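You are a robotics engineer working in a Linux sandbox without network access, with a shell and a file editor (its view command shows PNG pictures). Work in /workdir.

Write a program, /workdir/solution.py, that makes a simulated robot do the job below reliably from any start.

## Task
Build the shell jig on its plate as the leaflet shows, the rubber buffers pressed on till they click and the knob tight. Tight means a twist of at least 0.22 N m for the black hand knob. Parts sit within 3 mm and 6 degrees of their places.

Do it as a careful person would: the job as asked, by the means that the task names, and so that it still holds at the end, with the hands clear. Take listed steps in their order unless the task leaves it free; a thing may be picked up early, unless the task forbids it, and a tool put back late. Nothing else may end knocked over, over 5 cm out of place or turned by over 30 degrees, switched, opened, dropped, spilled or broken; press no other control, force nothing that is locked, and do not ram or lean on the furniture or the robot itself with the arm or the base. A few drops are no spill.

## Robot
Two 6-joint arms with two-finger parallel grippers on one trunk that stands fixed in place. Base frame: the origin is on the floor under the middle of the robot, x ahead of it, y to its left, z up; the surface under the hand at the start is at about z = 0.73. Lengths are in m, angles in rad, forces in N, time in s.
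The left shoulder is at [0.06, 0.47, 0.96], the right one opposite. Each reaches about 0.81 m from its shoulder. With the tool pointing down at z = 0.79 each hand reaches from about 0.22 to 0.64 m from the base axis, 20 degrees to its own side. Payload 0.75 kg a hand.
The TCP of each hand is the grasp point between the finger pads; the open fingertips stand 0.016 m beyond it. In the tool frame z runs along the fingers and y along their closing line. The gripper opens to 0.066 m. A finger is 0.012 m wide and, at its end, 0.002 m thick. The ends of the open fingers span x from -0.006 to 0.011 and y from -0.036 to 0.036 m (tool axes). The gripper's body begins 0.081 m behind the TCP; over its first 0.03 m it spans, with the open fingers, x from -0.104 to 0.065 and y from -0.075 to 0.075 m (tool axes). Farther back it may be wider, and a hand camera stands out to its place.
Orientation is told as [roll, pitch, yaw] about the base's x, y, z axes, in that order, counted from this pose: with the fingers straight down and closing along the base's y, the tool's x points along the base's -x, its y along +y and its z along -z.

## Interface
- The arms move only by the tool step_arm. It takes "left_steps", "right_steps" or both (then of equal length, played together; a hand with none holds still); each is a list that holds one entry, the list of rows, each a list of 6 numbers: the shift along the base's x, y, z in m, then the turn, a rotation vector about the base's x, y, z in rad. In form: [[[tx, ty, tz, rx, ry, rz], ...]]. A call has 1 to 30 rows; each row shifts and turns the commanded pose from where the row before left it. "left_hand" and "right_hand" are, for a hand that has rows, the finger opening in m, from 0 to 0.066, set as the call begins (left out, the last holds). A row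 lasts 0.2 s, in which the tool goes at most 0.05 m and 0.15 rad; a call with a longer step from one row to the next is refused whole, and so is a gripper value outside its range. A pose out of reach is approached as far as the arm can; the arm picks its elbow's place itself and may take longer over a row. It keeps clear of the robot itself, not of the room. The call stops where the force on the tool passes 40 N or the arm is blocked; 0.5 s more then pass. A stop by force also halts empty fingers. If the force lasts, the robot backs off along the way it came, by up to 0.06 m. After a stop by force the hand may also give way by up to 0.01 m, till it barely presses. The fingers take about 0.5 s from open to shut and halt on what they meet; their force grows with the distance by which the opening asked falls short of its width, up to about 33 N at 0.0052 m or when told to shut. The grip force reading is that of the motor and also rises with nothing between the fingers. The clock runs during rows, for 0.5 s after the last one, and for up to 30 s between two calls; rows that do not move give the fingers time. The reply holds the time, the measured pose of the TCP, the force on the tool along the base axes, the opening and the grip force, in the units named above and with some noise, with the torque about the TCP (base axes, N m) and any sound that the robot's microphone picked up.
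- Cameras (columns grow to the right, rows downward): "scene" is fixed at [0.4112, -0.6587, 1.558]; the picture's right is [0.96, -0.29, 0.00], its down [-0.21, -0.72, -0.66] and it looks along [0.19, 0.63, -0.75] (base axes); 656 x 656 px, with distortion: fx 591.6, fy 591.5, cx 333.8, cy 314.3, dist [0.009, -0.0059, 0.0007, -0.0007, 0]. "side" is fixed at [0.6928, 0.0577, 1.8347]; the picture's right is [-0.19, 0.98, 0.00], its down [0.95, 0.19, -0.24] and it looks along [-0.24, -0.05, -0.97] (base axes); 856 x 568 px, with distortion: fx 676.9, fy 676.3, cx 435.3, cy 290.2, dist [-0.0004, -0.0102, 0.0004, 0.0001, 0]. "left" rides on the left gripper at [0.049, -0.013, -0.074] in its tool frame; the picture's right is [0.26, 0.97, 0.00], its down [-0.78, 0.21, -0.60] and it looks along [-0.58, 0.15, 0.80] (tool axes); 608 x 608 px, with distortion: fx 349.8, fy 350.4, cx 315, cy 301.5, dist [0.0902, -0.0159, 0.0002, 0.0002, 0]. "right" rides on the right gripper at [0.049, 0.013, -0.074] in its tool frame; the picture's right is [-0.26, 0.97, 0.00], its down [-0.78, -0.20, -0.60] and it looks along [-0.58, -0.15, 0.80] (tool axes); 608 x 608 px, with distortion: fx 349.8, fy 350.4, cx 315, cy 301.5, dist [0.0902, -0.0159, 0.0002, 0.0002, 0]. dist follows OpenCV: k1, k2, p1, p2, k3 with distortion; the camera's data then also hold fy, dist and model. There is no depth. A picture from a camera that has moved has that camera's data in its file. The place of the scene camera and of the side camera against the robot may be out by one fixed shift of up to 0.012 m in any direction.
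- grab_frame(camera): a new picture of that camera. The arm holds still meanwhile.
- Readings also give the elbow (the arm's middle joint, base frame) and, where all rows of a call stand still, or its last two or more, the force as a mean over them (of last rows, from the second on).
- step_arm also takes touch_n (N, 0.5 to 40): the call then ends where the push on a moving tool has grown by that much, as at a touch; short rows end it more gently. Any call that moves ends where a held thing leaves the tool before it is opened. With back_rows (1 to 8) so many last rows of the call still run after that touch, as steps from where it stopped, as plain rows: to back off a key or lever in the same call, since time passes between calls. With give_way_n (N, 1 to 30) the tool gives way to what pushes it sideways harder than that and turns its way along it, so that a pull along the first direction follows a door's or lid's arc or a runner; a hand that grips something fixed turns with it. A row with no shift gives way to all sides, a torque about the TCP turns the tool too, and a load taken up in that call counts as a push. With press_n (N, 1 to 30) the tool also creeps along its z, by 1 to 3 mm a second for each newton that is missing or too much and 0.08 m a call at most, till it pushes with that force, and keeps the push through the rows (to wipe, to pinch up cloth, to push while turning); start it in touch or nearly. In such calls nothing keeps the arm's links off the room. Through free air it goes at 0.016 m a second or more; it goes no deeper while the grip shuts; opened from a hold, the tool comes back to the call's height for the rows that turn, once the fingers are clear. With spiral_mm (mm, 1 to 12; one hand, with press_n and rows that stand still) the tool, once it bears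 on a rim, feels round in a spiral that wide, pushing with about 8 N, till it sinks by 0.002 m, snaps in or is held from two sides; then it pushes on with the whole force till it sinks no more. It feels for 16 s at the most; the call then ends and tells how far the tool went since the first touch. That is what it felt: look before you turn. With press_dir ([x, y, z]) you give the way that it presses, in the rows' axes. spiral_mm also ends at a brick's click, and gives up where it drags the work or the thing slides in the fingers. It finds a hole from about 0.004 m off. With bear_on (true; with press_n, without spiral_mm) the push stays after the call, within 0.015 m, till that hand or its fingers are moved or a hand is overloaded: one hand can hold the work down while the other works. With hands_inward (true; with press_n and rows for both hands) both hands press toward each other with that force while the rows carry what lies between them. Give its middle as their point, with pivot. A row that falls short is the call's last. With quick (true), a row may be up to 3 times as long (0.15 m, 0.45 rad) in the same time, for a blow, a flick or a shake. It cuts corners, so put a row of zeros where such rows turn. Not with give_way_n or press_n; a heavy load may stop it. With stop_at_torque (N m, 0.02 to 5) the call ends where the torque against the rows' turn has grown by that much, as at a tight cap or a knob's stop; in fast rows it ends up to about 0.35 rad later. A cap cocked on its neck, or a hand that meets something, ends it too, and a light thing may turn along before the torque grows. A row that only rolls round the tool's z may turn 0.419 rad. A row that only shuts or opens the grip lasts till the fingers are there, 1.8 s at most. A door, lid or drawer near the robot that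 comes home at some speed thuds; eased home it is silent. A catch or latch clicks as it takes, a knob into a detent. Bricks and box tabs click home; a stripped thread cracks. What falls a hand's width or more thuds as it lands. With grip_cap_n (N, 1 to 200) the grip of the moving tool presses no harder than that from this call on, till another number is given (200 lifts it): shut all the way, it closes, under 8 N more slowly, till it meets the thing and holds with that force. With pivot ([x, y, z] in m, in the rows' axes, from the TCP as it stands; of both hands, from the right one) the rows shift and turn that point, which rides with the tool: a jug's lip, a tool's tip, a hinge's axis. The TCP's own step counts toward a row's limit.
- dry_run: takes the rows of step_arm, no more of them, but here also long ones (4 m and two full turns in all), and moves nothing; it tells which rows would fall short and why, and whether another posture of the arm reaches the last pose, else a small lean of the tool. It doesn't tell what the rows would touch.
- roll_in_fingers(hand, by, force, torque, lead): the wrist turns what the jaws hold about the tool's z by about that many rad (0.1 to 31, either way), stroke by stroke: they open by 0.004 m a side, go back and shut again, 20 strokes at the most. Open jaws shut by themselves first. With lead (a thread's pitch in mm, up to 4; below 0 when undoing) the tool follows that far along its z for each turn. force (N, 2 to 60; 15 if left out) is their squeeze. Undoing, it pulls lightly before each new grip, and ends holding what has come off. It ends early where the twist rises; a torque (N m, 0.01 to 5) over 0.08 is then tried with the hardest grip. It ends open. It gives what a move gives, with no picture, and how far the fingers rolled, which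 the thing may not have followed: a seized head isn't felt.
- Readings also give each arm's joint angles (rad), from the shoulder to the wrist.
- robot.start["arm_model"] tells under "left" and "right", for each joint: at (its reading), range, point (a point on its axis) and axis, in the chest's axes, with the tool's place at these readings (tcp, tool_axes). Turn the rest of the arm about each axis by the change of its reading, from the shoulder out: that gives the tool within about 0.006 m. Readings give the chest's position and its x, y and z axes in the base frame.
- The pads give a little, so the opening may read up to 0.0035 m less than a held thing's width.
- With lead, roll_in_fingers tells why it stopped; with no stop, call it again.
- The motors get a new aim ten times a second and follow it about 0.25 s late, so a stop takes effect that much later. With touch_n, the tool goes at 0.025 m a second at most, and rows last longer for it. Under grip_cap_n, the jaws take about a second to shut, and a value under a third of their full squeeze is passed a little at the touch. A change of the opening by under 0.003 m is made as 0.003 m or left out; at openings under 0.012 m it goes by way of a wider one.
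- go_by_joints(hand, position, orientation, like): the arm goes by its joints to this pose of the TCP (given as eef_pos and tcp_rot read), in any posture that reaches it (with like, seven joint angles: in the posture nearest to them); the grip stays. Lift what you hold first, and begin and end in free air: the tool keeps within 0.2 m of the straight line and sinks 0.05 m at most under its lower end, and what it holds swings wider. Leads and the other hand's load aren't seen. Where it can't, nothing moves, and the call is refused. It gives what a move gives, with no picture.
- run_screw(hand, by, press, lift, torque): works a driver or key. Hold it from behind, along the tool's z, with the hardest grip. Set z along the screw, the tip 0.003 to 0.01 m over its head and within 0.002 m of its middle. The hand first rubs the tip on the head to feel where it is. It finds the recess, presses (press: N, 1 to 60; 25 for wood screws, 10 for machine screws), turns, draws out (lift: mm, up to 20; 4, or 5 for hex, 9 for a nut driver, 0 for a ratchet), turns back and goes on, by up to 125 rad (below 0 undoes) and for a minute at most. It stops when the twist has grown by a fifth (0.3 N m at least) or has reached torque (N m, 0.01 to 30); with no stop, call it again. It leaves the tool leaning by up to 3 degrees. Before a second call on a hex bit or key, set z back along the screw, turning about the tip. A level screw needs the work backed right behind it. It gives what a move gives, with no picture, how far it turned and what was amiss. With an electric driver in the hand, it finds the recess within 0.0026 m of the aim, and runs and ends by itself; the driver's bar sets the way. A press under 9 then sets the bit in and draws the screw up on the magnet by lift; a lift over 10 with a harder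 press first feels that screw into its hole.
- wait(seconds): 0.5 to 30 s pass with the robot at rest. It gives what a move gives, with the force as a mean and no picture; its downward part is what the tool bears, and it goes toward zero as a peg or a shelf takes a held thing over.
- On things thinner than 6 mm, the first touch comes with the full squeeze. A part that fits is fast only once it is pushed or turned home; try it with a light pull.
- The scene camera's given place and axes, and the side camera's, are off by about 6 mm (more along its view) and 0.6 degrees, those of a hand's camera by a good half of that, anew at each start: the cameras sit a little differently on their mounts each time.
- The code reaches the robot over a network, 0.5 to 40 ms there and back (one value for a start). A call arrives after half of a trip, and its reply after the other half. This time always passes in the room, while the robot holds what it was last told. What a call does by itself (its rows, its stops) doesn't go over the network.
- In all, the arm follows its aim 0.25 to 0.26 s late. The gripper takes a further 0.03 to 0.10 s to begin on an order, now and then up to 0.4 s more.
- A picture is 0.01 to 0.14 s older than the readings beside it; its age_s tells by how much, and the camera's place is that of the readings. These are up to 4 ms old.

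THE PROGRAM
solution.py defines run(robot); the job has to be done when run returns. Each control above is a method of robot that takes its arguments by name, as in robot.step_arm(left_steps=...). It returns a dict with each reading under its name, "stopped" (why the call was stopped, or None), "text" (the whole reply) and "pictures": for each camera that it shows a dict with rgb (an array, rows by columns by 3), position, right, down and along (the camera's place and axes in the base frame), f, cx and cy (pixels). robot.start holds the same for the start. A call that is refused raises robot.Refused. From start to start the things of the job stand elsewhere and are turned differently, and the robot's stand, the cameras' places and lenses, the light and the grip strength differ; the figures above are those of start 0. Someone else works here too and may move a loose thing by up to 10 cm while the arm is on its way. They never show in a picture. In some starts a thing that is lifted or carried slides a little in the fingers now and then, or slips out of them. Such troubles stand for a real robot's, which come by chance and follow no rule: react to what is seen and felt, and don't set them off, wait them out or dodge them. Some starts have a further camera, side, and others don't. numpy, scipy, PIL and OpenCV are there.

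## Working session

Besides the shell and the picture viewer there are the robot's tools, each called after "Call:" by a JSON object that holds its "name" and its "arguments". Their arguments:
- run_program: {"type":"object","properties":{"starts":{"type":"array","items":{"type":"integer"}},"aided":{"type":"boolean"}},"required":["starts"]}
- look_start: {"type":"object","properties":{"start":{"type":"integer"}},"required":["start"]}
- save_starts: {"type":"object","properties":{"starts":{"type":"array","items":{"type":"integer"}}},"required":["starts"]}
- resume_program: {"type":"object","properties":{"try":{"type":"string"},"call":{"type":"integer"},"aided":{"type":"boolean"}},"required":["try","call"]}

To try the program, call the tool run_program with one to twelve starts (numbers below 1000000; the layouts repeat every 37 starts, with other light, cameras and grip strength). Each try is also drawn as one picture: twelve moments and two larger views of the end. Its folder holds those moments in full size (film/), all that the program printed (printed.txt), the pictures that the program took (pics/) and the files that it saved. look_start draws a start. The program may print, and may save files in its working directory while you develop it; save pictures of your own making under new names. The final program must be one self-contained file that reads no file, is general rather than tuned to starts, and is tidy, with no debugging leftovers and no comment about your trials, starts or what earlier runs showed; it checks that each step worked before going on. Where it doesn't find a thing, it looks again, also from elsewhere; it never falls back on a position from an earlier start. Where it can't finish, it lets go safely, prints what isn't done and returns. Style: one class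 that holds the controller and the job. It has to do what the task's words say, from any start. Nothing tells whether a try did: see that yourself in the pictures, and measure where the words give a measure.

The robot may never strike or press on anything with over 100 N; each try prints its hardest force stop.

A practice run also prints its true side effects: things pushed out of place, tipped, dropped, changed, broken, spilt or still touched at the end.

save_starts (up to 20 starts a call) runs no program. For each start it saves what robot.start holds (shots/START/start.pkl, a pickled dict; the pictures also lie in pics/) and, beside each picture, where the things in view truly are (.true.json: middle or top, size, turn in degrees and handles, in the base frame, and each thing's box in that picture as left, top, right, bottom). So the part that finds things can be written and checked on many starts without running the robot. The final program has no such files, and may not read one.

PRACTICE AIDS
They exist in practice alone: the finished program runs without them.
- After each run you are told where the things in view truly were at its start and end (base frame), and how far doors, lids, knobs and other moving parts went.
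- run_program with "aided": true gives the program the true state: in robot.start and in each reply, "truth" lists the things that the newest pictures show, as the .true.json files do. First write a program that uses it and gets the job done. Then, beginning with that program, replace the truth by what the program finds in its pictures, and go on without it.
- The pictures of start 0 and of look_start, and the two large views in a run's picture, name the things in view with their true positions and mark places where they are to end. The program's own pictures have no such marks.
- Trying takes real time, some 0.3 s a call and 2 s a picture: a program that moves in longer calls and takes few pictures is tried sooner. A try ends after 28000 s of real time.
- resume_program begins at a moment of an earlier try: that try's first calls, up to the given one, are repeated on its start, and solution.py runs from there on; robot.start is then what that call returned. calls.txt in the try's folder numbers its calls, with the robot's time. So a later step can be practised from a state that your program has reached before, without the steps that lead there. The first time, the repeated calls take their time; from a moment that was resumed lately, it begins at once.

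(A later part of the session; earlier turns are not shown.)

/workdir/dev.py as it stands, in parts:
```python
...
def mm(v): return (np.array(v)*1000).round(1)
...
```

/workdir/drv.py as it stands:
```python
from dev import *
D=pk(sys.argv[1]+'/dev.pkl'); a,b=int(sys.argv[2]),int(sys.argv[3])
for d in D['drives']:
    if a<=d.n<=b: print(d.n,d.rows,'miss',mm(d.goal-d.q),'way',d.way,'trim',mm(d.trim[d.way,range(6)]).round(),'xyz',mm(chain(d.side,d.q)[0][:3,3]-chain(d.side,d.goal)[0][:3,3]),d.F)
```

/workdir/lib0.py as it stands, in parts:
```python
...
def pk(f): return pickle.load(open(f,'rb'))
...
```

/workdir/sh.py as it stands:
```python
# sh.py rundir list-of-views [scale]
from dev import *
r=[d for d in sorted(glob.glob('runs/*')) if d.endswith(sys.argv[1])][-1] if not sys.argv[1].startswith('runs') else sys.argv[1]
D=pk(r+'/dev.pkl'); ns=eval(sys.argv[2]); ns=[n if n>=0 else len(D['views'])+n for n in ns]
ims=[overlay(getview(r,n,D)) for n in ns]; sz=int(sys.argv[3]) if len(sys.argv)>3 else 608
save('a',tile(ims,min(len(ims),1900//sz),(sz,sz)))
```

```bash
cd /workdir && sed -n '155,293p' runs/026_start182/log.txt | grep -v ' look \|CHECK' | cut -c1-175; python3 drv.py runs/026_start182 238 252
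```

```text
[165 1429s] === PLACE 5 buffer
[167 1442s] examine False buffer [-51.8 -599.0 -2.9] tilt 110 rests False TRUE [-5.0 -451.0 -2.0] tilt 86
[167 1442s] seek ['buffer']
[167 1442s] sought; missing []
      buffer [62.8 -424.2 -2.1] tilt 90 0.72
      buffer [27.0 -353.5 8.5] tilt 0 0.73
      buffer [57.8 -240.3 8.6] tilt 0 0.67
      buffer [-39.2 -273.4 8.5] tilt 0 0.72
      buffer [-159.0 -148.9 8.5] tilt 0 0.72
      buffer [-4.1 -451.2 -2.1] tilt 90 0.68
[171 1474s] examine True buffer [58.0 -240.4 8.4] tilt 0 rests True TRUE [58.0 -240.0 8.0] tilt 0
[171 1514s] PLAN 37s buffer [58.0 -240.4 8.4] tilt 0 
     take right cost 7.6 pad [1.3 -0.8 14.7] rel 32 lean 32 skew 12 cam under open 32 q [ 0.54  0.77  1.51  0.81  0.64 -1.05] 
     put  right cost 9.4 pad [1.3 -0.8 14.7] rel 32 lean 32 skew 12 cam under open 32 q [1.21 1.06 0.9  0.12 0.61 0.31] at [-140.0 40.0 0.0] tilt 0
[174 1539s]   follow True [0.5 -0.2 0.6 0.1 0.7 -0.2] buffer [58.1 -239.8 8.1] tilt 0 TRUE [58.0 -240.0 8.0] tilt 0
[175 1542s]   arrive 1 to [4.5 0.4 0.2 0.3 0.7 0.6]
[176 1544s]   arrive 1 to [-3.1 -1.3 2.5 0.6 -1.0 -0.5]
[178 1552s] picked buffer gap 0.0191
[181 1570s]   held 0.66 grip [-41.8 -13.2 0.1 -0.1 0.1 -2.3] buffer [-142.3 38.4 28.1] tilt 2 TRUE [-141.0 40.0 27.0] tilt 2
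[182 1579s]   arrive 1 to [-7.1 -2.9 0.6 0.6 0.4 -0.6]
[184 1586s]     push 1.0 moved [2.3 -0.9 1.2 -0.9 -0.2 -4.0] F [-1.0, 1.0, 3.8] gap 0.0192
[185 1590s]     push 2 moved [-2.7 -5.5 2.5 -1.1 -0.6 -2.3] F [0.5, 3.7, 6.6] gap 0.0192
[185 1590s]   lower to -1.0 True calls 3 off [4.4 -19.6 4.2 1.1 2.0 -1.1]
[189 1604s]   follow True [0.4 -0.2 -0.3 1.6 1.4 -0.1] buffer [-137.3 43.6 8.4] tilt 0 TRUE [-137.0 44.0 8.0] tilt 0
[189 1613s] PLAN 10s buffer [-137.3 43.6 8.4] tilt 0 
     take left cost 1.8 pad [0.0 0.0 8.5] rel 6 lean 6 skew 0 cam under open 32 q [-0.94  0.46  2.05  0.12  0.61 -1.06] 
     put  left cost 2.4 pad [0.0 0.0 8.5] rel 6 lean 6 skew 0 cam under open 32 q [-0.77  0.89  0.86  0.02  1.33 -0.51] at [55.9 -62.3 85.8] tilt 0
[194 1639s]   follow True [0.1 -0.2 0.1 -0.0 0.1 -0.0] buffer [-137.4 43.6 8.4] tilt 0 TRUE [-137.0 44.0 8.0] tilt 0
[195 1642s]   arrive 1 to [-3.9 4.2 4.7 -0.1 0.9 -0.6]
[196 1644s]   arrive 1 to [-4.0 -3.0 -6.7 0.5 -0.8 -0.9]
[198 1649s] picked buffer gap 0.0163
[201 1667s]   held 0.63 grip [0.6 -5.9 -0.1 -0.1 0.2 -2.7] buffer [59.6 -62.1 126.6] tilt 0 TRUE [60.0 -61.0 126.0] tilt 1
[206 1686s]   arrive 5 to [-1.4 -0.4 0.1 -0.2 -0.2 0.1]
[209 1702s]     push 1.25 moved [-1.6 -1.7 0.1 0.1 0.3 -0.6] F [7.5, -7.9, 10.2] gap 0.0157
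[210 1708s]     push 2.5 moved [5.9 8.7 0.6 -1.7 1.7 -6.6] F [-7.2, 7.3, 4.8] gap 0.0178
[210 1708s]   lower to 5.0 True calls 3 off [-2.8 -4.4 4.0 -0.7 1.1 -2.5]
[212 1719s]     push 2.5 moved [-1.4 -1.5 0.0 0.3 -0.1 -0.2] F [4.1, -3.2, 12.2] gap 0.0178
   SOUND 213 heard: snap
[213 1726s]     push 5 moved [1.9 1.8 0.5 -0.1 0.5 -1.0] F [-5.9, 5.1, 14.5] gap 0.0178
[213 1726s]   lower to -1.0 False calls 3 off [-6.4 -4.1 4.5 -0.3 0.8 2.4]
[217 1739s] === PLACE 6 buffer
[221 1757s] examine True buffer [-38.7 -273.3 8.4] tilt 0 rests True TRUE [-39.0 -273.0 8.0] tilt 0
[221 1765s] PLAN 4s buffer [-38.7 -273.3 8.4] tilt 0 
     take right cost 2.6 pad [0.0 0.0 10.0] rel 42 lean 42 skew 0 cam under open 32 q [ 1.09  0.8   1.57 -0.78  1.11  2.34] 
     put  right cost 3.5 pad [0.0 0.0 10.0] rel 42 lean 42 skew 0 cam under open 32 q [ 1.21  0.86  1.01 -0.57  0.71  1.01] at [-55.8 -0.3 109.2] tilt 0
[224 1786s]   follow True [-0.3 -0.3 -0.1 0.1 -0.9 -0.1] buffer [-38.6 -274.3 8.2] tilt 0 TRUE [-39.0 -273.0 8.0] tilt 0
[225 1789s]   arrive 1 to [-0.3 4.4 -3.7 -0.7 -1.1 -0.5]
[226 1791s]   arrive 1 to [3.2 -2.6 8.5 -0.7 0.5 -0.7]
[228 1803s] picked buffer gap 0.0166
[230 1822s]   held 0.67 grip [-0.8 -5.1 1.0 -0.3 -0.2 -0.7] buffer [-61.3 -2.5 147.4] tilt 1 TRUE [-62.0 -2.0 148.0] tilt 0
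[233 1842s]   arrive 3 to [-1.4 1.9 -2.5 -0.7 0.1 -0.5]
[236 1860s]     push 1.25 moved [-0.0 -1.6 2.0 -0.0 0.1 -0.2] F [-0.8, -2.9, 8.2] gap 0.0189
[237 1867s]     push 2.5 moved [-1.9 -4.2 3.1 0.1 -0.3 -0.9] F [3.1, 8.5, 9.9] gap 0.0189
[237 1867s]   lower to 5.0 False calls 3 off [16.5 -11.7 -2.3 0.0 0.8 3.0]
[239 1879s]   held 0.68 grip [1.3 -12.9 -1.5 1.0 0.3 -1.8] buffer [-58.1 -2.9 138.8] tilt 2 TRUE [-57.0 -3.0 139.0] tilt 1
[252 1985s] !!! TROUBLE the right hand does not come to its place ['fill', 'fill', 'bring', 'insert', 'put', 'enter', 'arrive', 'arrive']
[254 1997s]   held 0.74 grip [0.2 3.0 -0.4 0.2 0.0 -0.0] buffer [-35.0 -272.4 27.8] tilt 0 TRUE [-34.0 -273.0 27.0] tilt 1
[255 2004s]   arrive 1 to [-0.3 -1.5 -3.2 0.5 0.1 0.6]
[257 2011s]     push 1.0 moved [-1.0 -0.7 1.9 -0.0 0.1 -0.1] F [1.9, 3.9, 5.1] gap 0.0189
[258 2015s]     push 2 moved [-3.3 1.3 7.3 -0.0 -0.0 -0.1] F [1.9, 2.3, 8.9] gap 0.0189
[258 2015s]   lower to -1.0 False calls 3 off [-3.3 -2.3 10.9 1.3 1.0 1.8]
[262 2023s]   follow True [-0.4 -0.2 0.1 0.9 -1.9 -0.1] buffer [-36.3 -275.0 8.1] tilt 0 TRUE [-37.0 -274.0 8.0] tilt 0
[262 2023s] recovered
[262 2023s] === PLACE 6 buffer
[265 2038s] examine True buffer [27.1 -353.4 8.4] tilt 0 rests True TRUE [27.0 -353.0 8.0] tilt 0
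[265 2054s] PLAN 9s buffer [27.1 -353.4 8.4] tilt 0 
     take right cost 2.6 pad [0.0 0.0 10.0] rel 42 lean 42 skew -0 cam under open 32 q [ 0.26  0.81  1.54  0.82  1.14 -2.24] 
     put  right cost 3.5 pad [0.0 0.0 10.0] rel 42 lean 42 skew 0 cam under open 32 q [ 1.21  0.86  1.01 -0.57  0.72  1.  ] at [-55.8 -0.3 109.2] tilt 0
[268 2081s]   follow True [0.4 0.2 0.8 -0.5 0.9 -0.3] buffer [26.7 -352.5 8.1] tilt 0 TRUE [27.0 -353.0 8.0] tilt 0
[271 2091s]   arrive 3 to [-3.2 2.0 0.8 0.1 0.8 -0.4]
[272 2093s]   arrive 1 to [1.3 -3.0 -0.5 0.9 0.5 0.5]
[274 2101s] picked buffer gap 0.0164
[277 2133s]   held 0.69 grip [-1.2 -6.3 1.0 -0.4 -0.1 -0.3] buffer [-61.9 0.5 147.7] tilt 1 TRUE [-62.0 1.0 148.0] tilt 0
[284 2171s]   arrive 7 to [3.4 -3.3 -3.0 0.3 -0.1 0.5]
[287 2185s]     push 1.25 moved [-3.8 -1.5 3.4 -0.5 -0.2 -1.3] F [-0.5, 0.0, 5.7] gap 0.0182
[287 2185s]   lower to 5.0 True calls 2 off [4.5 -10.1 2.2 0.4 1.1 1.5]
[289 2195s]     push 2.5 moved [-6.8 0.4 3.3 -0.1 -0.9 -2.6] F [-3.2, -7.8, 7.8] gap 0.0187
[290 2200s]     push 5 moved [-0.1 -2.3 5.4 -0.1 -0.9 -0.8] F [5.2, 13.9, 14.4] gap 0.0187
[290 2200s]   lower to -1.0 False calls 3 off [2.1 -18.8 11.7 0.2 0.2 2.7]
   SOUND 291 heard: snap
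[291 2205s]     push 8 moved [-3.8 -2.8 4.9 -0.1 -0.6 -0.9] F [4.9, 13.7, 20.8] gap 0.0186
[295 2217s] === PLACE 7 buffer
[299 2233s] examine True buffer [-4.8 -451.0 -2.1] tilt 90 rests True TRUE [-5.0 -451.0 -2.0] tilt 86
[299 2246s] PLAN 8s buffer [-4.8 -451.0 -2.1] tilt 90 
     take right cost 3.8 pad [0.0 0.0 13.0] rel 54 lean 36 skew -0 cam under open 32 q [ 0.71  0.63  1.94 -0.8   0.88  2.46] 
     put  right cost 11.8 pad [0.0 0.0 13.0] rel 54 lean 54 skew -1 cam over open 27 q [ 1.28  1.11  0.73 -0.89  0.69 -1.85] at [-55.6 62.0 85.6] tilt 1
[302 2264s]   follow True [0.5 0.3 -10.0 -0.2 -0.7 -0.3] buffer [-4.9 -451.7 -2.4] tilt 90 TRUE [-5.0 -451.0 -2.0] tilt 86
[304 2268s]   arrive 2 to [-1.4 -0.0 2.7 -0.4 -0.3 0.5]
[305 2270s]   arrive 1 to [2.7 0.9 3.2 0.5 0.7 1.0]
[307 2275s] picked buffer gap 0.0163
[311 2301s]   held 0.79 grip [0.0 72.2 0.1 0.5 -0.0 -1.0] buffer [-61.9 62.6 124.2] tilt 5 TRUE [-61.0 63.0 124.0] tilt 4
[315 2320s]   arrive 4 to [5.1 2.2 -2.8 0.6 0.2 0.2]
[318 2335s]     push 1.25 moved [-4.4 -6.0 7.0 -0.0 0.0 -0.4] F [2.5, 14.1, 8.2] gap 0.0161
[319 2341s]     push 2.5 moved [-8.0 -3.2 1.8 -0.4 -0.7 -0.7] F [-1.6, -8.2, 9.9] gap 0.0163
[319 2341s]   lower to 5.0 False calls 3 off [1.1 -25.3 9.0 0.6 1.9 4.8]
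[321 2350s]   held 0.74 grip [-1.1 -5.4 -1.3 0.0 -0.1 0.0] buffer [-57.4 57.8 107.1] tilt 1 TRUE [-57.0 59.0 107.0] tilt 1
[325 2368s]   arrive 4 to [1.2 0.9 1.8 0.2 0.6 1.5]
[328 2384s]     push 1.25 moved [-4.9 -3.4 0.4 -0.3 -0.2 -0.2] F [2.0, 5.7, 6.9] gap 0.0161
[329 2388s]     push 2.5 moved [-3.0 -1.2 1.4 0.1 -0.7 -0.9] F [-2.2, -6.6, 8.9] gap 0.0163
[329 2388s]   lower to 5.0 False calls 3 off [8.3 -24.5 7.2 0.9 1.7 3.9]
   STOPPED 330 stopped in row 5 (right hand): the force on the tool passed its limit at 40 N (the readings are from after the stop); the commanded pose is now the measured one
   STOPPED 331 stopped in row 3 (right hand): the force on the tool passed its limit at 40 N (the readings are from after the stop); the commanded pose is now the measured one
[331 2399s] !!! TROUBLE the right arm was stopped: stopped in row 3 (right hand): the force on the tool passed its limit at 40 N (the readings are from after the stop); the co
   STOPPED 332 stopped in row 5 (right hand): the force on the tool passed its limit at 40 N (the readings are from after the stop); the commanded pose is now the measured one
[338 2441s] recovered
[338 2441s] === PLACE 7 buffer
[338 2441s] seek ['buffer']
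[341 2453s] sought; missing []
      buffer [-159.0 -148.9 8.5] tilt 0 0.72
      buffer [62.8 -424.3 -2.2] tilt 90 0.72
      buffer [-36.8 -273.8 8.1] tilt 0 0.72
      buffer [-26.5 -419.7 10.0] tilt 90 0.54
[343 2464s] examine True buffer [62.4 -423.8 -2.0] tilt 90 rests True TRUE [63.0 -424.0 -2.0] tilt 90
[343 2480s] !!! TROUBLE there is no way to get at the buffer ['fill', 'fill', 'bring', 'carry', 'next_move', 'next_move']
[343 2480s] recovered
238 4 miss [ 6.6 -4.7 -9.8 -0.1  8.4  0. ] way [ 1 -1 -1  1  1 -1] trim [0. 0. 0. 0. 0. 0.] xyz [ 2.9 -2.9 -6.4] [3.7, 5.6, -10.7]
240 7 miss [-1.7  4.7 -3.5  1.3 -1.5 -3. ] way [-1  1  1 -1 -1  1] trim [-2. -3.  4.  0. -2.  3.] xyz [-1.  -0.2  1.7] [-1.2, 1.7, 4.1]
241 8 miss [-1.6  1.  -8.1  5.2  5.3 -5.8] way [-1  1  1 -1 -1  1] trim [-3.  3. -1.  1. -4.  1.] xyz [-1.1 -0.4 -1.8] [-1.6, -0.8, 3.2]
242 9 miss [ -0.   -5.9   7.4 -10.9  -3.6   6.2] way [-1  1  1 -1 -1  1] trim [-4.  3. -5.  4. -1. -2.] xyz [-0.8  0.8 -2. ] [-2.3, -2.3, 3.0]
243 9 miss [-1.7 -1.2 -0.1  1.1  3.8 -4.8] way [-1  1  1 -1 -1  1] trim [-4.  1. -3. -0. -2.  0.] xyz [-1.   1.1 -0.4] [-0.4, 1.7, 4.0]
244 9 miss [  3.    3.5  16.2  -7.1 -16.1   4.2] way [-1  1  1 -1 -1  1] trim [-4.  1. -3.  0. -1. -1.] xyz [2.5 0.  7. ] [-5.8, -7.2, 11.7]
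245 7 miss [ 2.1  9.6 -0.9 -4.  -3.9  6.2] way [-1  1  1 -1 -1  1] trim [-3.  2.  2. -2. -5.  0.] xyz [ 1.  -0.8  5.4] [-5.3, -6.8, 10.9]
246 8 miss [ 1.8 12.4 -9.3 10.   6.3 -2.8] way [-1  1  1 -1 -1  1] trim [-3.  5.  1. -4. -6.  2.] xyz [ 1.7 -0.8  5.7] [-4.7, -4.9, 11.7]
247 8 miss [ -1.3   4.3   7.8   6.7 -12.9  -4.8] way [-1  1  1 -1 -1  1] trim [-2. 10. -2. -0. -4.  1.] xyz [ 0.9 -0.2  5.3] [-2.0, -2.9, 13.5]
248 8 miss [  2.1  -6.4  -1.5 -11.    9.3   8.2] way [-1  1  1 -1 -1  1] trim [-2. 11.  1.  2. -8. -0.] xyz [-0.4  0.5 -4.8] [-1.1, 0.2, 5.5]
249 10 miss [-0.  -7.  -1.6  0.9  4.4  2.2] way [-1  1  1 -1 -1  1] trim [-2.  9.  0. -2. -5.  3.] xyz [-0.3 -0.1 -4.9] [-5.1, -14.1, 5.4]
250 10 miss [-0.1 -2.6 -2.9 -2.  -0.8 -0.8] way [-1  1  1 -1 -1  1] trim [-2.  6. -0. -1. -3.  3.] xyz [-0.6 -0.9 -3.1] [-0.7, 0.5, 3.1]
251 9 miss [  0.3 -10.3   9.5  -8.9   1.1   9.2] way [-1  1  1 -1 -1  1] trim [-2.  6. -2. -2. -4.  3.] xyz [-0.4  1.6 -3.6] [-0.9, 0.1, 4.0]
252 2 miss [  1.2  -8.2  20.2  -8.1 -11.5  13.1] way [ 1 -1 -1  1  1 -1] trim [0. 0. 0. 0. 0. 0.] xyz [1.2 1.5 1.1] [2.3, 5.0, -6.7]
```

```bash
cd /workdir && cat > cl.py <<'E'
# cl.py rundir a b : calls a..b
from dev import *
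D=pk(sys.argv[1]+'/dev.pkl'); a,b=int(sys.argv[2]),int(sys.argv[3])
for n,(name,k,r) in enumerate(D['log'],1):
    if a<=n<=b:
        s='left' if 'left_steps' in k or k.get('camera')=='left' or k.get('hand')=='left' else 'right'
        rows=k.get(s+'_steps',[[]])[0]
        print(n,name[:4],s,len(rows),'sum',mm(np.sum(rows,0)) if rows else '',{x:y for x,y in k.items() if 'steps' not in x and x!='camera'} or '','pos',mm(r[s+'_eef_pos']),'F',r[s+'_contact_force'],'M',r[s+'_moment'],'gap',r[s+'_finger_gap'],(r.get('stopped') or '')[:40])
E
python3 cl.py runs/026_start182 325 338; grep 'look' runs/026_start182/log.txt | awk -F'[][ ]' '$2>228 && $2<340' | cut -c1-50 | tr '\n' ';'
```

```text
325 step right 9 sum [-0.3  0.  -1.2 -0.8  0.1 -0.1]  pos [356.3 185.3 860.1] F [0.7, 3.5, 3.5] M [-0.13, 0.1, -0.16] gap 0.0163 
326 step right 7 sum [  2.   -0.1 -10.5  -0.4  -0.2  -0.8]  pos [357.7 186.  853.8] F [-2.3, -5.3, 6.5] M [-0.23, 0.13, -0.21] gap 0.0163 
327 step right 3 sum [-2.8  2.3 -0.2 10.1 -5.7  3.8]  pos [358.1 187.  853.2] F [2.1, 11.8, 7.0] M [-0.27, -0.02, -0.24] gap 0.0161 
328 step right 5 sum [ -1.   -2.1  -5.6 -18.7   1.    0. ]  pos [357.8 186.8 853. ] F [2.0, 5.7, 6.9] M [-0.02, -0.08, 0.02] gap 0.0161 
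329 step right 5 sum [ -1.1  -2.7  -8.4 -19.7   5.2  -3.2]  pos [357.9 186.1 852.1] F [-2.2, -6.6, 8.9] M [0.17, -0.28, 0.14] gap 0.0163 
330 step right 5 sum [ -3.7   5.1  57.5  47.1 -26.8  10.4]  pos [354.7 180.5 851.2] F [-3.3, -15.8, -0.2] M [0.2, -0.1, 0.15] gap 0.0185 stopped in row 5 (right hand): the force
331 step right 4 sum [ -3.6   2.7  40.7  33.6 -11.4   3. ]  pos [354.4 179.7 853.8] F [-0.6, -3.0, 0.7] M [-0.11, 0.15, -0.14] gap 0.0185 stopped in row 3 (right hand): the force
332 step right 30 sum [  100.3  -230.3   127.3  1037.5   582.9 -1931.9]  pos [354.6 180.1 866.7] F [2.3, 8.0, 1.5] M [-0.13, 0.14, -0.12] gap 0.0185 stopped in row 5 (right hand): the force
333 step right 30 sum [  104.7  -274.5    71.8  1181.9   619.6 -2296.2]  pos [459.2 -92.  930.8] F [10.9, 13.8, -2.8] M [0.14, -0.13, 0.12] gap 0.0185 
334 step right 28 sum [  -50.8  -222.4  -149.3   494.6  -331.5 -1817. ]  pos [ 406.1 -315.1  800.9] F [-2.0, -0.6, 3.7] M [-0.16, 0.11, -0.19] gap 0.0185 
335 step right 19 sum [  3.3   5.4 -38.    7.6 -10.7   3.5]  pos [ 408.4 -312.8  761.3] F [-2.6, -1.7, 3.9] M [-0.17, 0.04, -0.19] gap 0.0185 
336 step right 2 sum [  0.8   1.5  17.5  23.8  15.1 -11.7]  pos [ 404.7 -311.4  768.9] F [-0.7, 0.0, -6.6] M [0.19, -0.14, 0.12] gap 0.0185 
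337 step right 4 sum [0. 0. 0. 0. 0. 0.] {'right_hand': 0.0305} pos [ 405.3 -311.4  769.4] F [1.8, 1.6, -6.7] M [-0.25, 0.01, -0.05] gap 0.0306 
338 step right 7 sum [-10.3  22.4  43.2  22.4  15.4   1.2]  pos [ 397.7 -291.8  812.3] F [0.5, 0.7, -7.1] M [0.18, -0.16, 0.14] gap 0.0306 
[230 1821s] look right im 44 score 0.64 corr [1.3 ;[239 1878s] look right im 45 score 0.54 corr [0.4 ;[254 1996s] look right im 46 score 0.72 corr [-0.7;[262 2023s] look right im 47 score 0.78 corr [0.5 ;[265 2032s] look right im 48 score 0.76 corr [0.1 ;[268 2080s] look right im 49 score 0.69 corr [-0.5;[277 2132s] look right im 50 score 0.62 corr [1.9 ;[299 2228s] look right im 51 score 0.75 corr [-0.1;[302 2263s] look right im 52 score 0.85 corr [-0.0;[311 2300s] look right im 53 score 0.65 corr [0.2 ;[321 2350s] look right im 54 score 0.58 corr [1.5 ;
```

```bash
cd /workdir && python3 sh.py 026_start182 '[45,53,54]' 608; ls runs/026_start182/film
```

```text
00_0s.png
01_76s.png
02_250s.png
03_419s.png
04_699s.png
05_1076s.png
06_1657s.png
07_2157s.png
08_2654s.png
09_3100s.png
10_3812s.png
11_4498s.png
```

View /workdir/v/a.png

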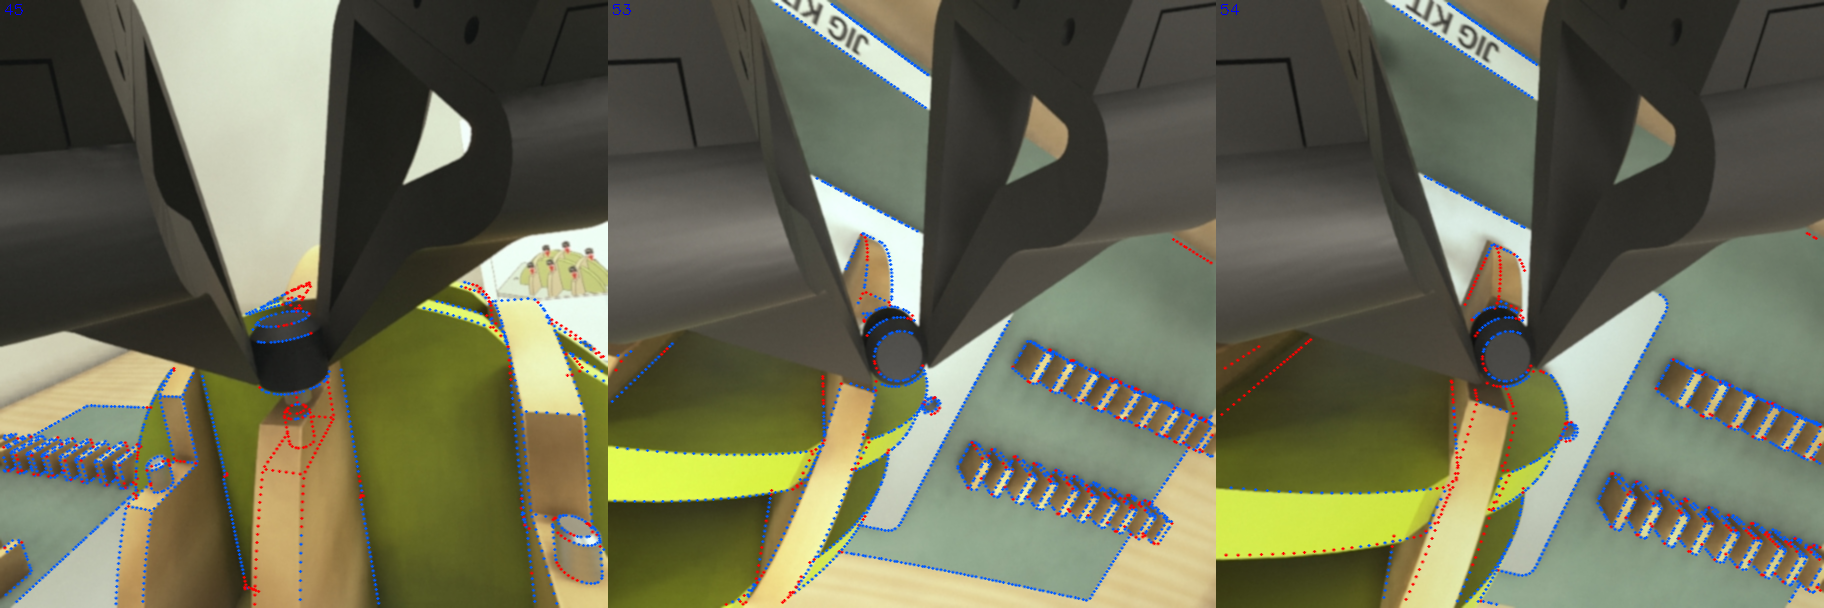

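```bash
cd /workdir && for s in 154 160 167 149 150; do echo == $s; awk '/PLACE 5 /{f=1} /PLACE 11/{f=0} f' runs/026_start$s/log.txt | awk '/put  /{p=$0; pm=($0~/0.0\] tilt/ || $0 ~/ 10.0\] tilt/); if(!pm) {sub(/ q \[.*\] (perch )?at/," at",p); print substr(p,1,130) ($0~/perch/?" PERCH":"")}} !pm && /picked|push|lower|SOUND|TROUBLE|sits/{ s=$0; if(s~/picked/) printf " g%s",$NF; else if (s~/push/) printf " | P%s dz%s g%s",$4,$11,$NF; else if(s~/lower/) printf " L%s %s %s",$5,substr($6,1,1),$NF; else if(s~/SOUND/) printf " SNAP"; else if(s~/sits/) printf " sits%s",$4; else printf " TROUBLE"} /CHECK/{print ""}'; done 2>&1 | cut -c1-420
```

```text
== 154
     put  right cost 2.4 pad [0.0 0.0 10.0] rel 27 lean 27 skew 0 cam over open 32 at [-55.6 -62.9 86.4] tilt 0
 g0.0168 L5.0 T 1.2] | P2.5 dz-0.1] g0.0187 SNAP | P5 dz-1.0] g0.0187 L-1.0 F 2.1]
     put  right cost 2.8 pad [0.0 0.0 10.0] rel 30 lean 30 skew -0 cam over open 32 at [-55.4 -0.7 109.8] tilt 0
 g0.0165 | P1.25 dz-5.4] g0.018 L5.0 T -1.9] | P2.5 dz-0.1] g0.0187 SNAP | P5 dz-1.5] g0.0187 L-1.0 F 1.8]
     put  right cost 4.0 pad [0.0 0.0 10.0] rel 42 lean 42 skew -0 cam under open 32 at [-56.2 62.7 86.9] tilt 0
 g0.0165 | P1.25 dz-0.4] g0.0165 | P2.5 dz-6.9] g0.0185 L5.0 T -3.3] | P2.5 dz-0.2] g0.0185 SNAP | P5 dz-1.4] g0.0185 L-1.0 F 1.5]
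     put  right cost 10.2 pad [1.4 0.0 14.6] rel 24 lean 29 skew 16 cam under open 32 at [56.4 -62.9 92.3] tilt 16 PERCH
 g0.0168 L0.0 T 1.6] sitsTrue | P3 dz-1.1] g0.0 SNAP | P7 dz-0.7] g0.0
     put  right cost 11.8 pad [1.2 0.0 14.9] rel 38 lean 41 skew 16 cam under open 32 at [56.7 -0.6 115.6] tilt 16 PERCH
 g0.017 L0.0 T 0.2] sitsTrue | P3 dz-1.0] g0.0 SNAP | P7 dz-0.2] g0.0
     put  left cost 7.3 pad [1.4 0.0 14.6] rel 24 lean 25 skew -8 cam under open 32 at [55.7 62.2 93.2] tilt 8 PERCH
 g0.017 L0.0 T -1.1] sitsFalse | P3 dz-0.5] g0.0 SNAP | P7 dz-1.2] g0.0
== 160
     put  right cost 2.0 pad [0.0 0.0 10.0] rel 15 lean 15 skew -0 cam under open 32 at [-55.6 -62.2 86.4] tilt 0
 g0.0167 | P1.25 dz-2.5] g0.0181 L5.0 T 0.1] | P2.5 dz-0.3] g0.0184 SNAP | P5 dz-0.9] g0.0184 L-1.0 F 1.4]
     put  right cost 12.7 pad [1.2 0.0 14.9] rel 38 lean 41 skew 16 cam under open 32 at [56.4 -0.8 115.1] tilt 16 PERCH
 g0.0167 L0.0 T 1.6] sitsTrue | P3 dz-0.9] g0.0 | P7 dz-0.1] g0.0 SNAP | P10 dz-0.1] g0.0
     put  right cost 4.8 pad [0.0 0.0 11.5] rel 42 lean 42 skew 1 cam over open 32 at [-56.2 62.3 86.4] tilt 1
 g0.0171 | P1.25 dz-0.1] g0.0167 | P2.5 dz-0.1] g0.0169 L5.0 F 4.6] | P1.25 dz-0.2] g0.0169 | P2.5 dz-1.1] g0.0169 L5.0 F 2.6] | P1.25 dz-0.0] g0.0171 | P2.5 dz0.0] g0.0171 L5.0 F 6.0] | P1.25 dz-0.3] g0.0169 | P2.5 dz-5.8] g0.0175 L5.0 T -1.8] | P2.5 dz-0.0] g0.019 SNAP | P5 dz-0.9] g0.019 L-1.0 F 2.1]
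     put  right cost 11.0 pad [1.4 0.0 14.6] rel 22 lean 28 skew 18 cam under open 32 at [56.2 -63.1 92.3] tilt 18 PERCH
 g0.0169 | P1.25 dz-0.0] g0.0169 | P2.5 dz-1.0] g0.0169 L0.0 F 3.4] | P1.25 dz-3.1] g0.0188 L0.0 T -0.0] sitsTrue | P3 dz-0.4] g0.0 SNAP | P7 dz-1.1] g0.0
     put  right cost 3.3 pad [0.0 0.0 10.0] rel 24 lean 24 skew -0 cam over open 32 at [-55.8 -0.2 109.4] tilt 0
 g0.0167 L5.0 T 2.0] | P2.5 dz-0.3] g0.0186 SNAP | P5 dz-0.9] g0.0186 L-1.0 F 1.4]
     put  left cost 7.2 pad [1.4 0.0 14.5] rel 20 lean 23 skew -11 cam under open 32 at [55.7 62.4 92.9] tilt 11 PERCH
 g0.0167 L0.0 T -1.0] sitsFalse | P3 dz-0.5] g0.0 SNAP | P7 dz-1.0] g0.0
== 167
     put  left cost 2.1 pad [0.0 0.0 8.5] rel 6 lean 6 skew 0 cam under open 32 at [55.7 -62.4 85.8] tilt 0
 g0.0167 | P1.25 dz0.0] g0.0167 | P2.5 dz-0.9] g0.0167 L5.0 F 3.4] | P1.25 dz0.1] g0.0189 | P2.5 dz-0.1] g0.0189 L5.0 F 7.7] | P1.25 dz-0.1] g0.0189 | P2.5 dz0.0] g0.0189 L5.0 F 7.6] | P1.25 dz-0.3] g0.0189 | P2.5 dz-7.0] g0.0189 L5.0 T -0.8] | P2.5 dz-0.1] g0.0189 SNAP | P5 dz-1.1] g0.0189 L-1.0 F 3.9]
     put  left cost 1.5 pad [0.0 0.0 8.5] rel 6 lean 6 skew 0 cam under open 32 at [56.5 -0.6 109.5] tilt 0
 g0.0165 | P1.25 dz-0.2] g0.0162 | P2.5 dz-0.1] g0.0162 L5.0 F 4.7] | P1.25 dz-4.6] g0.0185 L5.0 T -1.7] | P2.5 dz-0.2] g0.0188 SNAP | P5 dz-1.2] g0.0188 L-1.0 F 2.1]
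     put  left cost 1.2 pad [0.0 0.0 8.5] rel 0 lean 0 skew 0 cam over open 32 at [-56.7 61.9 85.9] tilt 0
 g0.0164 L5.0 T 0.8] | P2.5 dz0.1] g0.0188 SNAP | P5 dz-1.3] g0.0188 L-1.0 F 2.4]
     put  right cost 2.3 pad [0.0 0.0 10.0] rel 24 lean 24 skew 0 cam under open 32 at [-56.3 -62.3 85.8] tilt 0
 g0.0164 L5.0 T -2.1] | P2.5 dz0.0] g0.0188 SNAP | P5 dz-1.2] g0.0188 L-1.0 F 2.4]
     put  right cost 3.6 pad [0.0 0.0 10.0] rel 48 lean 48 skew 0 cam under open 32 at [-55.5 -0.9 109.7] tilt 0
 g0.0164 | P1.25 dz-0.1] g0.0162 | P2.5 dz-0.5] g0.0162 L5.0 F 3.2] | P1.25 dz-5.9] g0.0185 L5.0 T -3.4] | P2.5 dz-0.2] g0.0188 SNAP | P5 dz-0.7] g0.0188 L-1.0 F 1.6]
     put  left cost 1.3 pad [0.0 0.0 8.5] rel 6 lean 6 skew 0 cam under open 32 at [55.3 61.5 85.9] tilt 0
 g0.0162 L5.0 T 1.7] | P2.5 dz-0.1] g0.0185 | P5 dz-0.1] g0.0185 L-1.0 F 3.4] SNAP | P8 dz-1.1] g0.0185
== 149
     put  right cost 1.7 pad [0.0 0.0 8.5] rel 6 lean 6 skew 0 cam under open 32 at [-56.1 -62.2 85.6] tilt 0
 g0.017 L5.0 T -0.3] | P2.5 dz-0.0] g0.0186 SNAP | P5 dz-0.8] g0.0186 L-1.0 F 2.7]
     put  right cost 8.6 pad [1.3 0.0 14.8] rel 32 lean 34 skew 12 cam under open 32 at [56.2 -0.3 114.8] tilt 12 PERCH
 g0.0174 L0.0 T 0.8] sitsFalse | P3 dz-1.3] g0.0 SNAP | P7 dz-0.8] g0.0
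     put  left cost 3.9 pad [0.0 0.0 11.5] rel 12 lean 12 skew 0 cam under open 32 at [56.2 61.4 85.6] tilt 0
 g0.0172 L5.0 T -0.8] | P2.5 dz-0.2] g0.0188 SNAP | P5 dz-1.2] g0.0188 L-1.0 F 2.2]
     put  right cost 7.3 pad [1.4 0.0 14.5] rel 18 lean 21 skew 10 cam under open 32 at [55.8 -62.6 91.8] tilt 10 PERCH
 g0.017 L0.0 T 2.1] sitsFalse | P3 dz-0.7] g0.0 SNAP | P7 dz-0.9] g0.0
 TROUBLE     put  right cost 2.6 pad [0.0 0.0 10.0] rel 30 lean 30 skew -0 cam over open 32 at [-55.9 -0.5 108.9] tilt 0
 g0.0172 L5.0 T -0.1] | P2.5 dz-0.2] g0.019 SNAP | P5 dz-1.1] g0.019 L-1.0 F 1.6]
 TROUBLE TROUBLE TROUBLE TROUBLE TROUBLE== 150
 TROUBLE TROUBLE     put  right cost 13.8 pad [1.3 -0.7 14.7] rel 30 lean 37 skew 26 cam under open 32 at [56.5 -63.2 92.4] tilt 14 PERCH
 g0.0319 TROUBLE     put  right cost 13.8 pad [1.3 -0.7 14.7] rel 30 lean 37 skew 26 cam under open 32 at [56.5 -63.2 92.4] tilt 14 PERCH
 g0.019 L0.0 T 1.9] sitsTrue | P3 dz-0.6] g0.0 SNAP | P7 dz-1.3] g0.0
     put  left cost 5.1 pad [1.3 0.0 14.7] rel 26 lean 26 skew -4 cam under open 32 at [56.1 0.0 114.8] tilt 4 PERCH
 g0.0163 L0.0 T 1.3] sitsFalse | P3 dz-0.5] g0.0 SNAP | P7 dz-1.4] g0.0
     put  left cost 1.6 pad [0.0 0.0 10.0] rel 21 lean 21 skew 0 cam under open 32 at [-55.6 61.3 85.2] tilt 0
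 g0.0163 | P1.25 dz-0.8] g0.0163 | P2.5 dz-0.1] g0.0163 L5.0 F 6.5] | P1.25 dz-0.1] g0.016 | P2.5 dz-0.1] g0.016 L5.0 F 4.4] | P1.25 dz0.1] g0.0163 | P2.5 dz0.0] g0.0163 L5.0 F 6.5] | P1.25 dz-0.0] g0.0163 | P2.5 dz-0.2] g0.0163 L5.0 F 5.1] | P1.25 dz0.1] g0.0163 | P2.5 dz-0.0] g0.0163 L5.0 F 6.3] | P1.25 dz0.1] g0.0163 | P2.5 dz0.0] g0.0163 L5.0 F 6.3] | P1.25 dz0.0] g0.016 | P2.5 dz-0.0] g0.016 L5.0 F 4.9] | P1.25 
 g0.0163 L5.0 T 1.4] | P2.5 dz-0.3] g0.0186 SNAP | P5 dz-1.3] g0.0186 L-1.0 F 1.6]
 TROUBLE     put  left cost 1.7 pad [0.0 0.0 8.5] rel 21 lean 21 skew -0 cam under open 32 at [-55.5 -62.8 86.3] tilt 0
 g0.0163 | P1.25 dz-0.0] g0.0163 | P2.5 dz-0.1] g0.0163 L5.0 F 2.7] L5.0 T -0.5] | P2.5 dz-0.3] g0.0186 | P5 dz-0.4] g0.0186 L-1.0 F 1.7] SNAP | P8 dz-1.3] g0.0186
 TROUBLE TROUBLE TROUBLE TROUBLE TROUBLE
```

```bash
cd /workdir && awk '/PLACE 7 /{f=1} /PLACE 8/{f=0} f' runs/026_start150/log.txt | grep -v push | cut -c1-170 | head -70; grep -A1 'sits' runs/026_start150/log.txt | head -0; grep -B1 'sits' runs/026_start150/log.txt | grep 'follow.* rib' | cut -c1-170
```

```text
[297 2371s] === PLACE 7 buffer
[301 2387s] look right im 76 score 0.62 corr [0.3 0.4 -1.2 -0.6 -0.3 -0.5]
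[301 2392s] examine True buffer [-173.3 -137.3 8.4] tilt 0 rests True TRUE [-173.0 -137.0 8.0] tilt 0
[301 2400s] PLAN 6s buffer [-173.3 -137.3 8.4] tilt 0 
     take left cost 1.8 pad [0.0 0.0 10.0] rel 21 lean 21 skew 0 cam under open 32 q [-1.09  0.88  1.23  0.02  0.62 -0.05] 
     put  left cost 1.6 pad [0.0 0.0 10.0] rel 21 lean 21 skew 0 cam under open 32 q [-0.74  0.49  1.66  0.16  0.6  -0.38] at [-55.6 61.3 85.2] tilt 0
[305 2421s] look left im 77 score 0.56 corr [-2.9 -1.4 -0.3 0.0 -1.3 1.7]
[305 2422s]   follow True [-0.5 -0.3 0.5 0.1 -0.2 -0.2] buffer [-173.2 -137.5 8.3] tilt 0 TRUE [-173.0 -137.0 8.0] tilt 0
[307 2427s]   arrive 2 to [4.0 -1.7 0.9 0.2 -0.4 -0.1]
[308 2428s]   arrive 1 to [-1.2 7.1 -1.0 -0.7 -0.5 -0.3]
[310 2434s] picked buffer gap 0.0163
[312 2447s] look left im 78 score 0.65 corr [-0.1 0.8 -1.4 0.1 -0.1 -0.2]
[312 2448s]   held 0.54 grip [-0.3 -3.2 0.1 1.1 0.2 0.9] buffer [-58.2 63.7 122.4] tilt 0 TRUE [-58.0 64.0 123.0] tilt 0
[313 2453s]   arrive 1 to [6.9 1.4 -1.1 0.2 0.1 0.3]
[317 2477s]   lower to 5.0 False calls 3 off [-9.6 -2.1 6.7 -0.5 -2.9 6.5]
[319 2483s] look left im 79 score 0.66 corr [-1.5 0.8 -0.9 -0.4 -0.1 -0.5]
[319 2483s]   held 0.55 grip [0.1 -0.5 -0.0 0.0 0.0 -0.0] buffer [-61.1 58.9 124.0] tilt 0 TRUE [-61.0 59.0 124.0] tilt 0
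[320 2489s]   arrive 1 to [0.8 2.3 2.0 0.4 0.4 -0.1]
[324 2514s]   lower to 5.0 False calls 3 off [-4.7 -16.4 4.9 0.6 -0.0 4.4]
[326 2522s] look left im 80 score 0.63 corr [0.0 1.1 -0.5 -0.3 0.0 -0.3]
[326 2524s]   held 0.54 grip [0.3 -1.5 -0.1 -0.0 -0.0 0.0] buffer [-59.6 61.7 122.7] tilt 1 TRUE [-59.0 62.0 123.0] tilt 0
[327 2530s]   arrive 1 to [2.2 -2.6 -1.7 0.1 0.4 0.0]
[331 2549s]   lower to 5.0 False calls 3 off [-13.8 -10.9 6.1 -0.3 -4.6 6.5]
[333 2555s] look left im 81 score 0.65 corr [-1.1 0.2 -1.2 -0.5 0.2 -0.3]
[333 2555s]   held 0.52 grip [0.1 1.4 -0.1 0.0 0.0 -0.1] buffer [-60.8 57.0 124.8] tilt 1 TRUE [-61.0 57.0 125.0] tilt 0
[334 2561s]   arrive 1 to [-7.4 -4.0 3.8 0.4 0.2 0.0]
[338 2579s]   lower to 5.0 False calls 3 off [2.0 -2.7 0.7 0.2 -0.5 5.1]
[340 2588s] look left im 82 score 0.63 corr [-0.6 0.2 -0.0 -0.3 -0.3 0.4]
[340 2589s]   held 0.55 grip [-0.7 -1.8 0.3 -0.0 -0.0 0.1] buffer [-60.0 61.1 124.7] tilt 0 TRUE [-60.0 61.0 125.0] tilt 1
[341 2596s]   arrive 1 to [3.6 2.8 0.7 -0.5 -0.4 0.5]
[345 2613s]   lower to 5.0 False calls 3 off [-10.3 -2.5 13.7 -0.3 -2.6 6.3]
[347 2619s] look left im 83 score 0.66 corr [-1.3 -0.0 -1.1 -0.6 0.3 -0.2]
[347 2619s]   held 0.55 grip [0.2 0.6 -0.1 0.0 0.0 -0.0] buffer [-61.6 59.3 124.8] tilt 0 TRUE [-61.0 59.0 125.0] tilt 0
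[349 2628s]   arrive 2 to [-2.7 0.7 2.8 0.6 0.5 0.6]
[353 2645s]   lower to 5.0 False calls 3 off [-23.8 -9.2 9.1 -0.1 -4.4 6.3]
[355 2651s] look left im 84 score 0.66 corr [-0.5 -0.0 -0.4 -0.6 0.4 -0.0]
[355 2652s]   held 0.56 grip [-0.1 2.6 0.1 0.0 0.0 -0.0] buffer [-60.7 58.3 125.1] tilt 1 TRUE [-60.0 58.0 125.0] tilt 1
[357 2659s]   arrive 2 to [-5.9 1.7 2.1 0.3 0.2 1.1]
[361 2676s]   lower to 5.0 False calls 3 off [-3.5 -8.0 4.1 1.0 -0.2 4.9]
[363 2682s] look left im 85 score 0.63 corr [0.4 0.4 -0.2 -0.7 0.1 -0.1]
[363 2683s]   held 0.55 grip [0.2 0.2 0.0 -0.0 -0.0 -0.0] buffer [-60.1 60.2 123.9] tilt 0 TRUE [-59.0 60.0 124.0] tilt 1
[364 2687s]   arrive 1 to [1.8 -0.3 0.6 -0.5 -0.4 1.1]
[368 2705s]   lower to 5.0 False calls 3 off [-2.0 -12.7 0.6 0.7 -0.5 4.8]
[370 2714s] look left im 86 score 0.63 corr [-0.5 -0.9 -0.9 -0.6 -0.6 0.7]
[370 2715s]   held 0.55 grip [0.2 -1.1 -0.1 -0.0 -0.0 0.0] buffer [-59.2 59.1 125.5] tilt 1 TRUE [-58.0 59.0 126.0] tilt 0
[371 2722s] !!! TROUBLE the buffer does not go in ['fill', 'fill', 'bring', 'insert', 'put', 'enter']
[373 2734s] look left im 87 score 0.53 corr [-1.5 -0.9 -0.3 0.1 -0.7 1.3]
[373 2736s]   held 0.64 grip [-0.4 -2.9 0.0 -0.0 0.0 0.0] buffer [-175.3 -140.0 28.3] tilt 0 TRUE [-175.0 -140.0 29.0] tilt 1
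[374 2743s]   arrive 1 to [2.7 -0.1 1.5 0.3 0.2 -0.3]
[375 2747s]   lower to -1.0 True calls 1 off [6.0 1.6 1.7 -0.1 1.3 0.1]
[379 2759s] look left im 88 score 0.56 corr [-1.9 -0.5 -0.1 -0.1 -0.7 0.8]
[379 2759s]   follow True [-0.5 -0.3 -1.1 0.0 -0.7 -0.1] buffer [-173.5 -136.7 8.1] tilt 0 TRUE [-173.0 -137.0 8.0] tilt 0
[379 2759s] recovered
[379 2759s] === PLACE 7 buffer
[382 2774s] look right im 89 score 0.62 corr [-0.4 -1.4 -0.5 -1.2 0.2 -0.4]
[382 2780s] examine True buffer [-137.6 -175.8 8.4] tilt 0 rests True TRUE [-137.0 -176.0 8.0] tilt 0
[382 2785s] PLAN 4s buffer [-137.6 -175.8 8.4] tilt 0 
     take left cost 3.1 pad [0.0 0.0 10.0] rel 27 lean 27 skew 0 cam under open 32 q [-1.07  1.01  1.   -0.01  0.62  0.01] 
     put  left cost 2.0 pad [0.0 0.0 10.0] rel 27 lean 27 skew 0 cam under open 32 q [-0.83  0.5   1.67  0.55  0.63 -1.18] at [-55.6 61.3 85.2] tilt 0
[386 2805s] look left im 90 score 0.57 corr [-1.8 -0.5 -0.3 -0.2 -0.6 1.0]
[386 2805s]   follow True [-0.7 -0.4 -2.3 0.2 -0.4 -0.3] buffer [-137.3 -176.2 8.1] tilt 0 TRUE [-137.0 -176.0 8.0] tilt 0
[388 2810s]   arrive 2 to [-0.9 -1.4 2.2 0.2 -0.3 0.5]
[389 2812s]   arrive 1 to [0.2 -2.8 1.3 1.2 0.4 0.3]
[391 2819s] picked buffer gap 0.0163
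[393 2829s] look left im 91 score 0.55 corr [2.0 -1.0 -0.4 -0.4 0.3 -0.4]
[393 2829s]   held 0.48 grip [-2.9 -2.4 1.5 0.7 0.2 0.0] buffer [-59.9 63.4 122.5] tilt 1 TRUE [-60.0 63.0 123.0] tilt 4
[394 2833s]   arrive 1 to [4.2 -1.4 6.2 -0.1 -0.4 0.7]
[396 2841s]   lower to 5.0 True calls 1 off [0.8 -7.2 -8.0 1.9 -1.0 1.4]
   SOUND 399 heard: snap
[399 2855s]   lower to -1.0 False calls 3 off [-2.0 -7.1 5.9 2.0 -0.6 1.6]
[54 577s]   follow True [1.3 -5.0 2.3 1.0 -0.2 -0.0] long rib [24.7 -0.3 74.9] tilt 0 TRUE [24.0 -0.0 75.0] tilt 0
[78 738s]   follow True [-0.1 -0.4 -1.1 0.1 -0.2 0.3] long rib [-23.9 -0.2 75.3] tilt 0 TRUE [-24.0 -0.0 75.0] tilt 0
[102 907s]   follow True [3.3 2.6 5.8 -0.1 -0.1 -0.7] tall rib [0.1 -0.3 81.5] tilt 0 TRUE [1.0 -1.0 82.0] tilt 0
[124 1085s]   follow True [-0.7 -1.1 0.7 0.5 -0.8 -0.4] low rib [0.5 -62.7 72.9] tilt 0 TRUE [1.0 -63.0 73.0] tilt 0
[148 1284s]   follow True [2.6 1.1 1.8 0.3 -0.4 -1.6] low rib [0.4 61.4 71.6] tilt 0 TRUE [1.0 61.0 73.0] tilt 0
```

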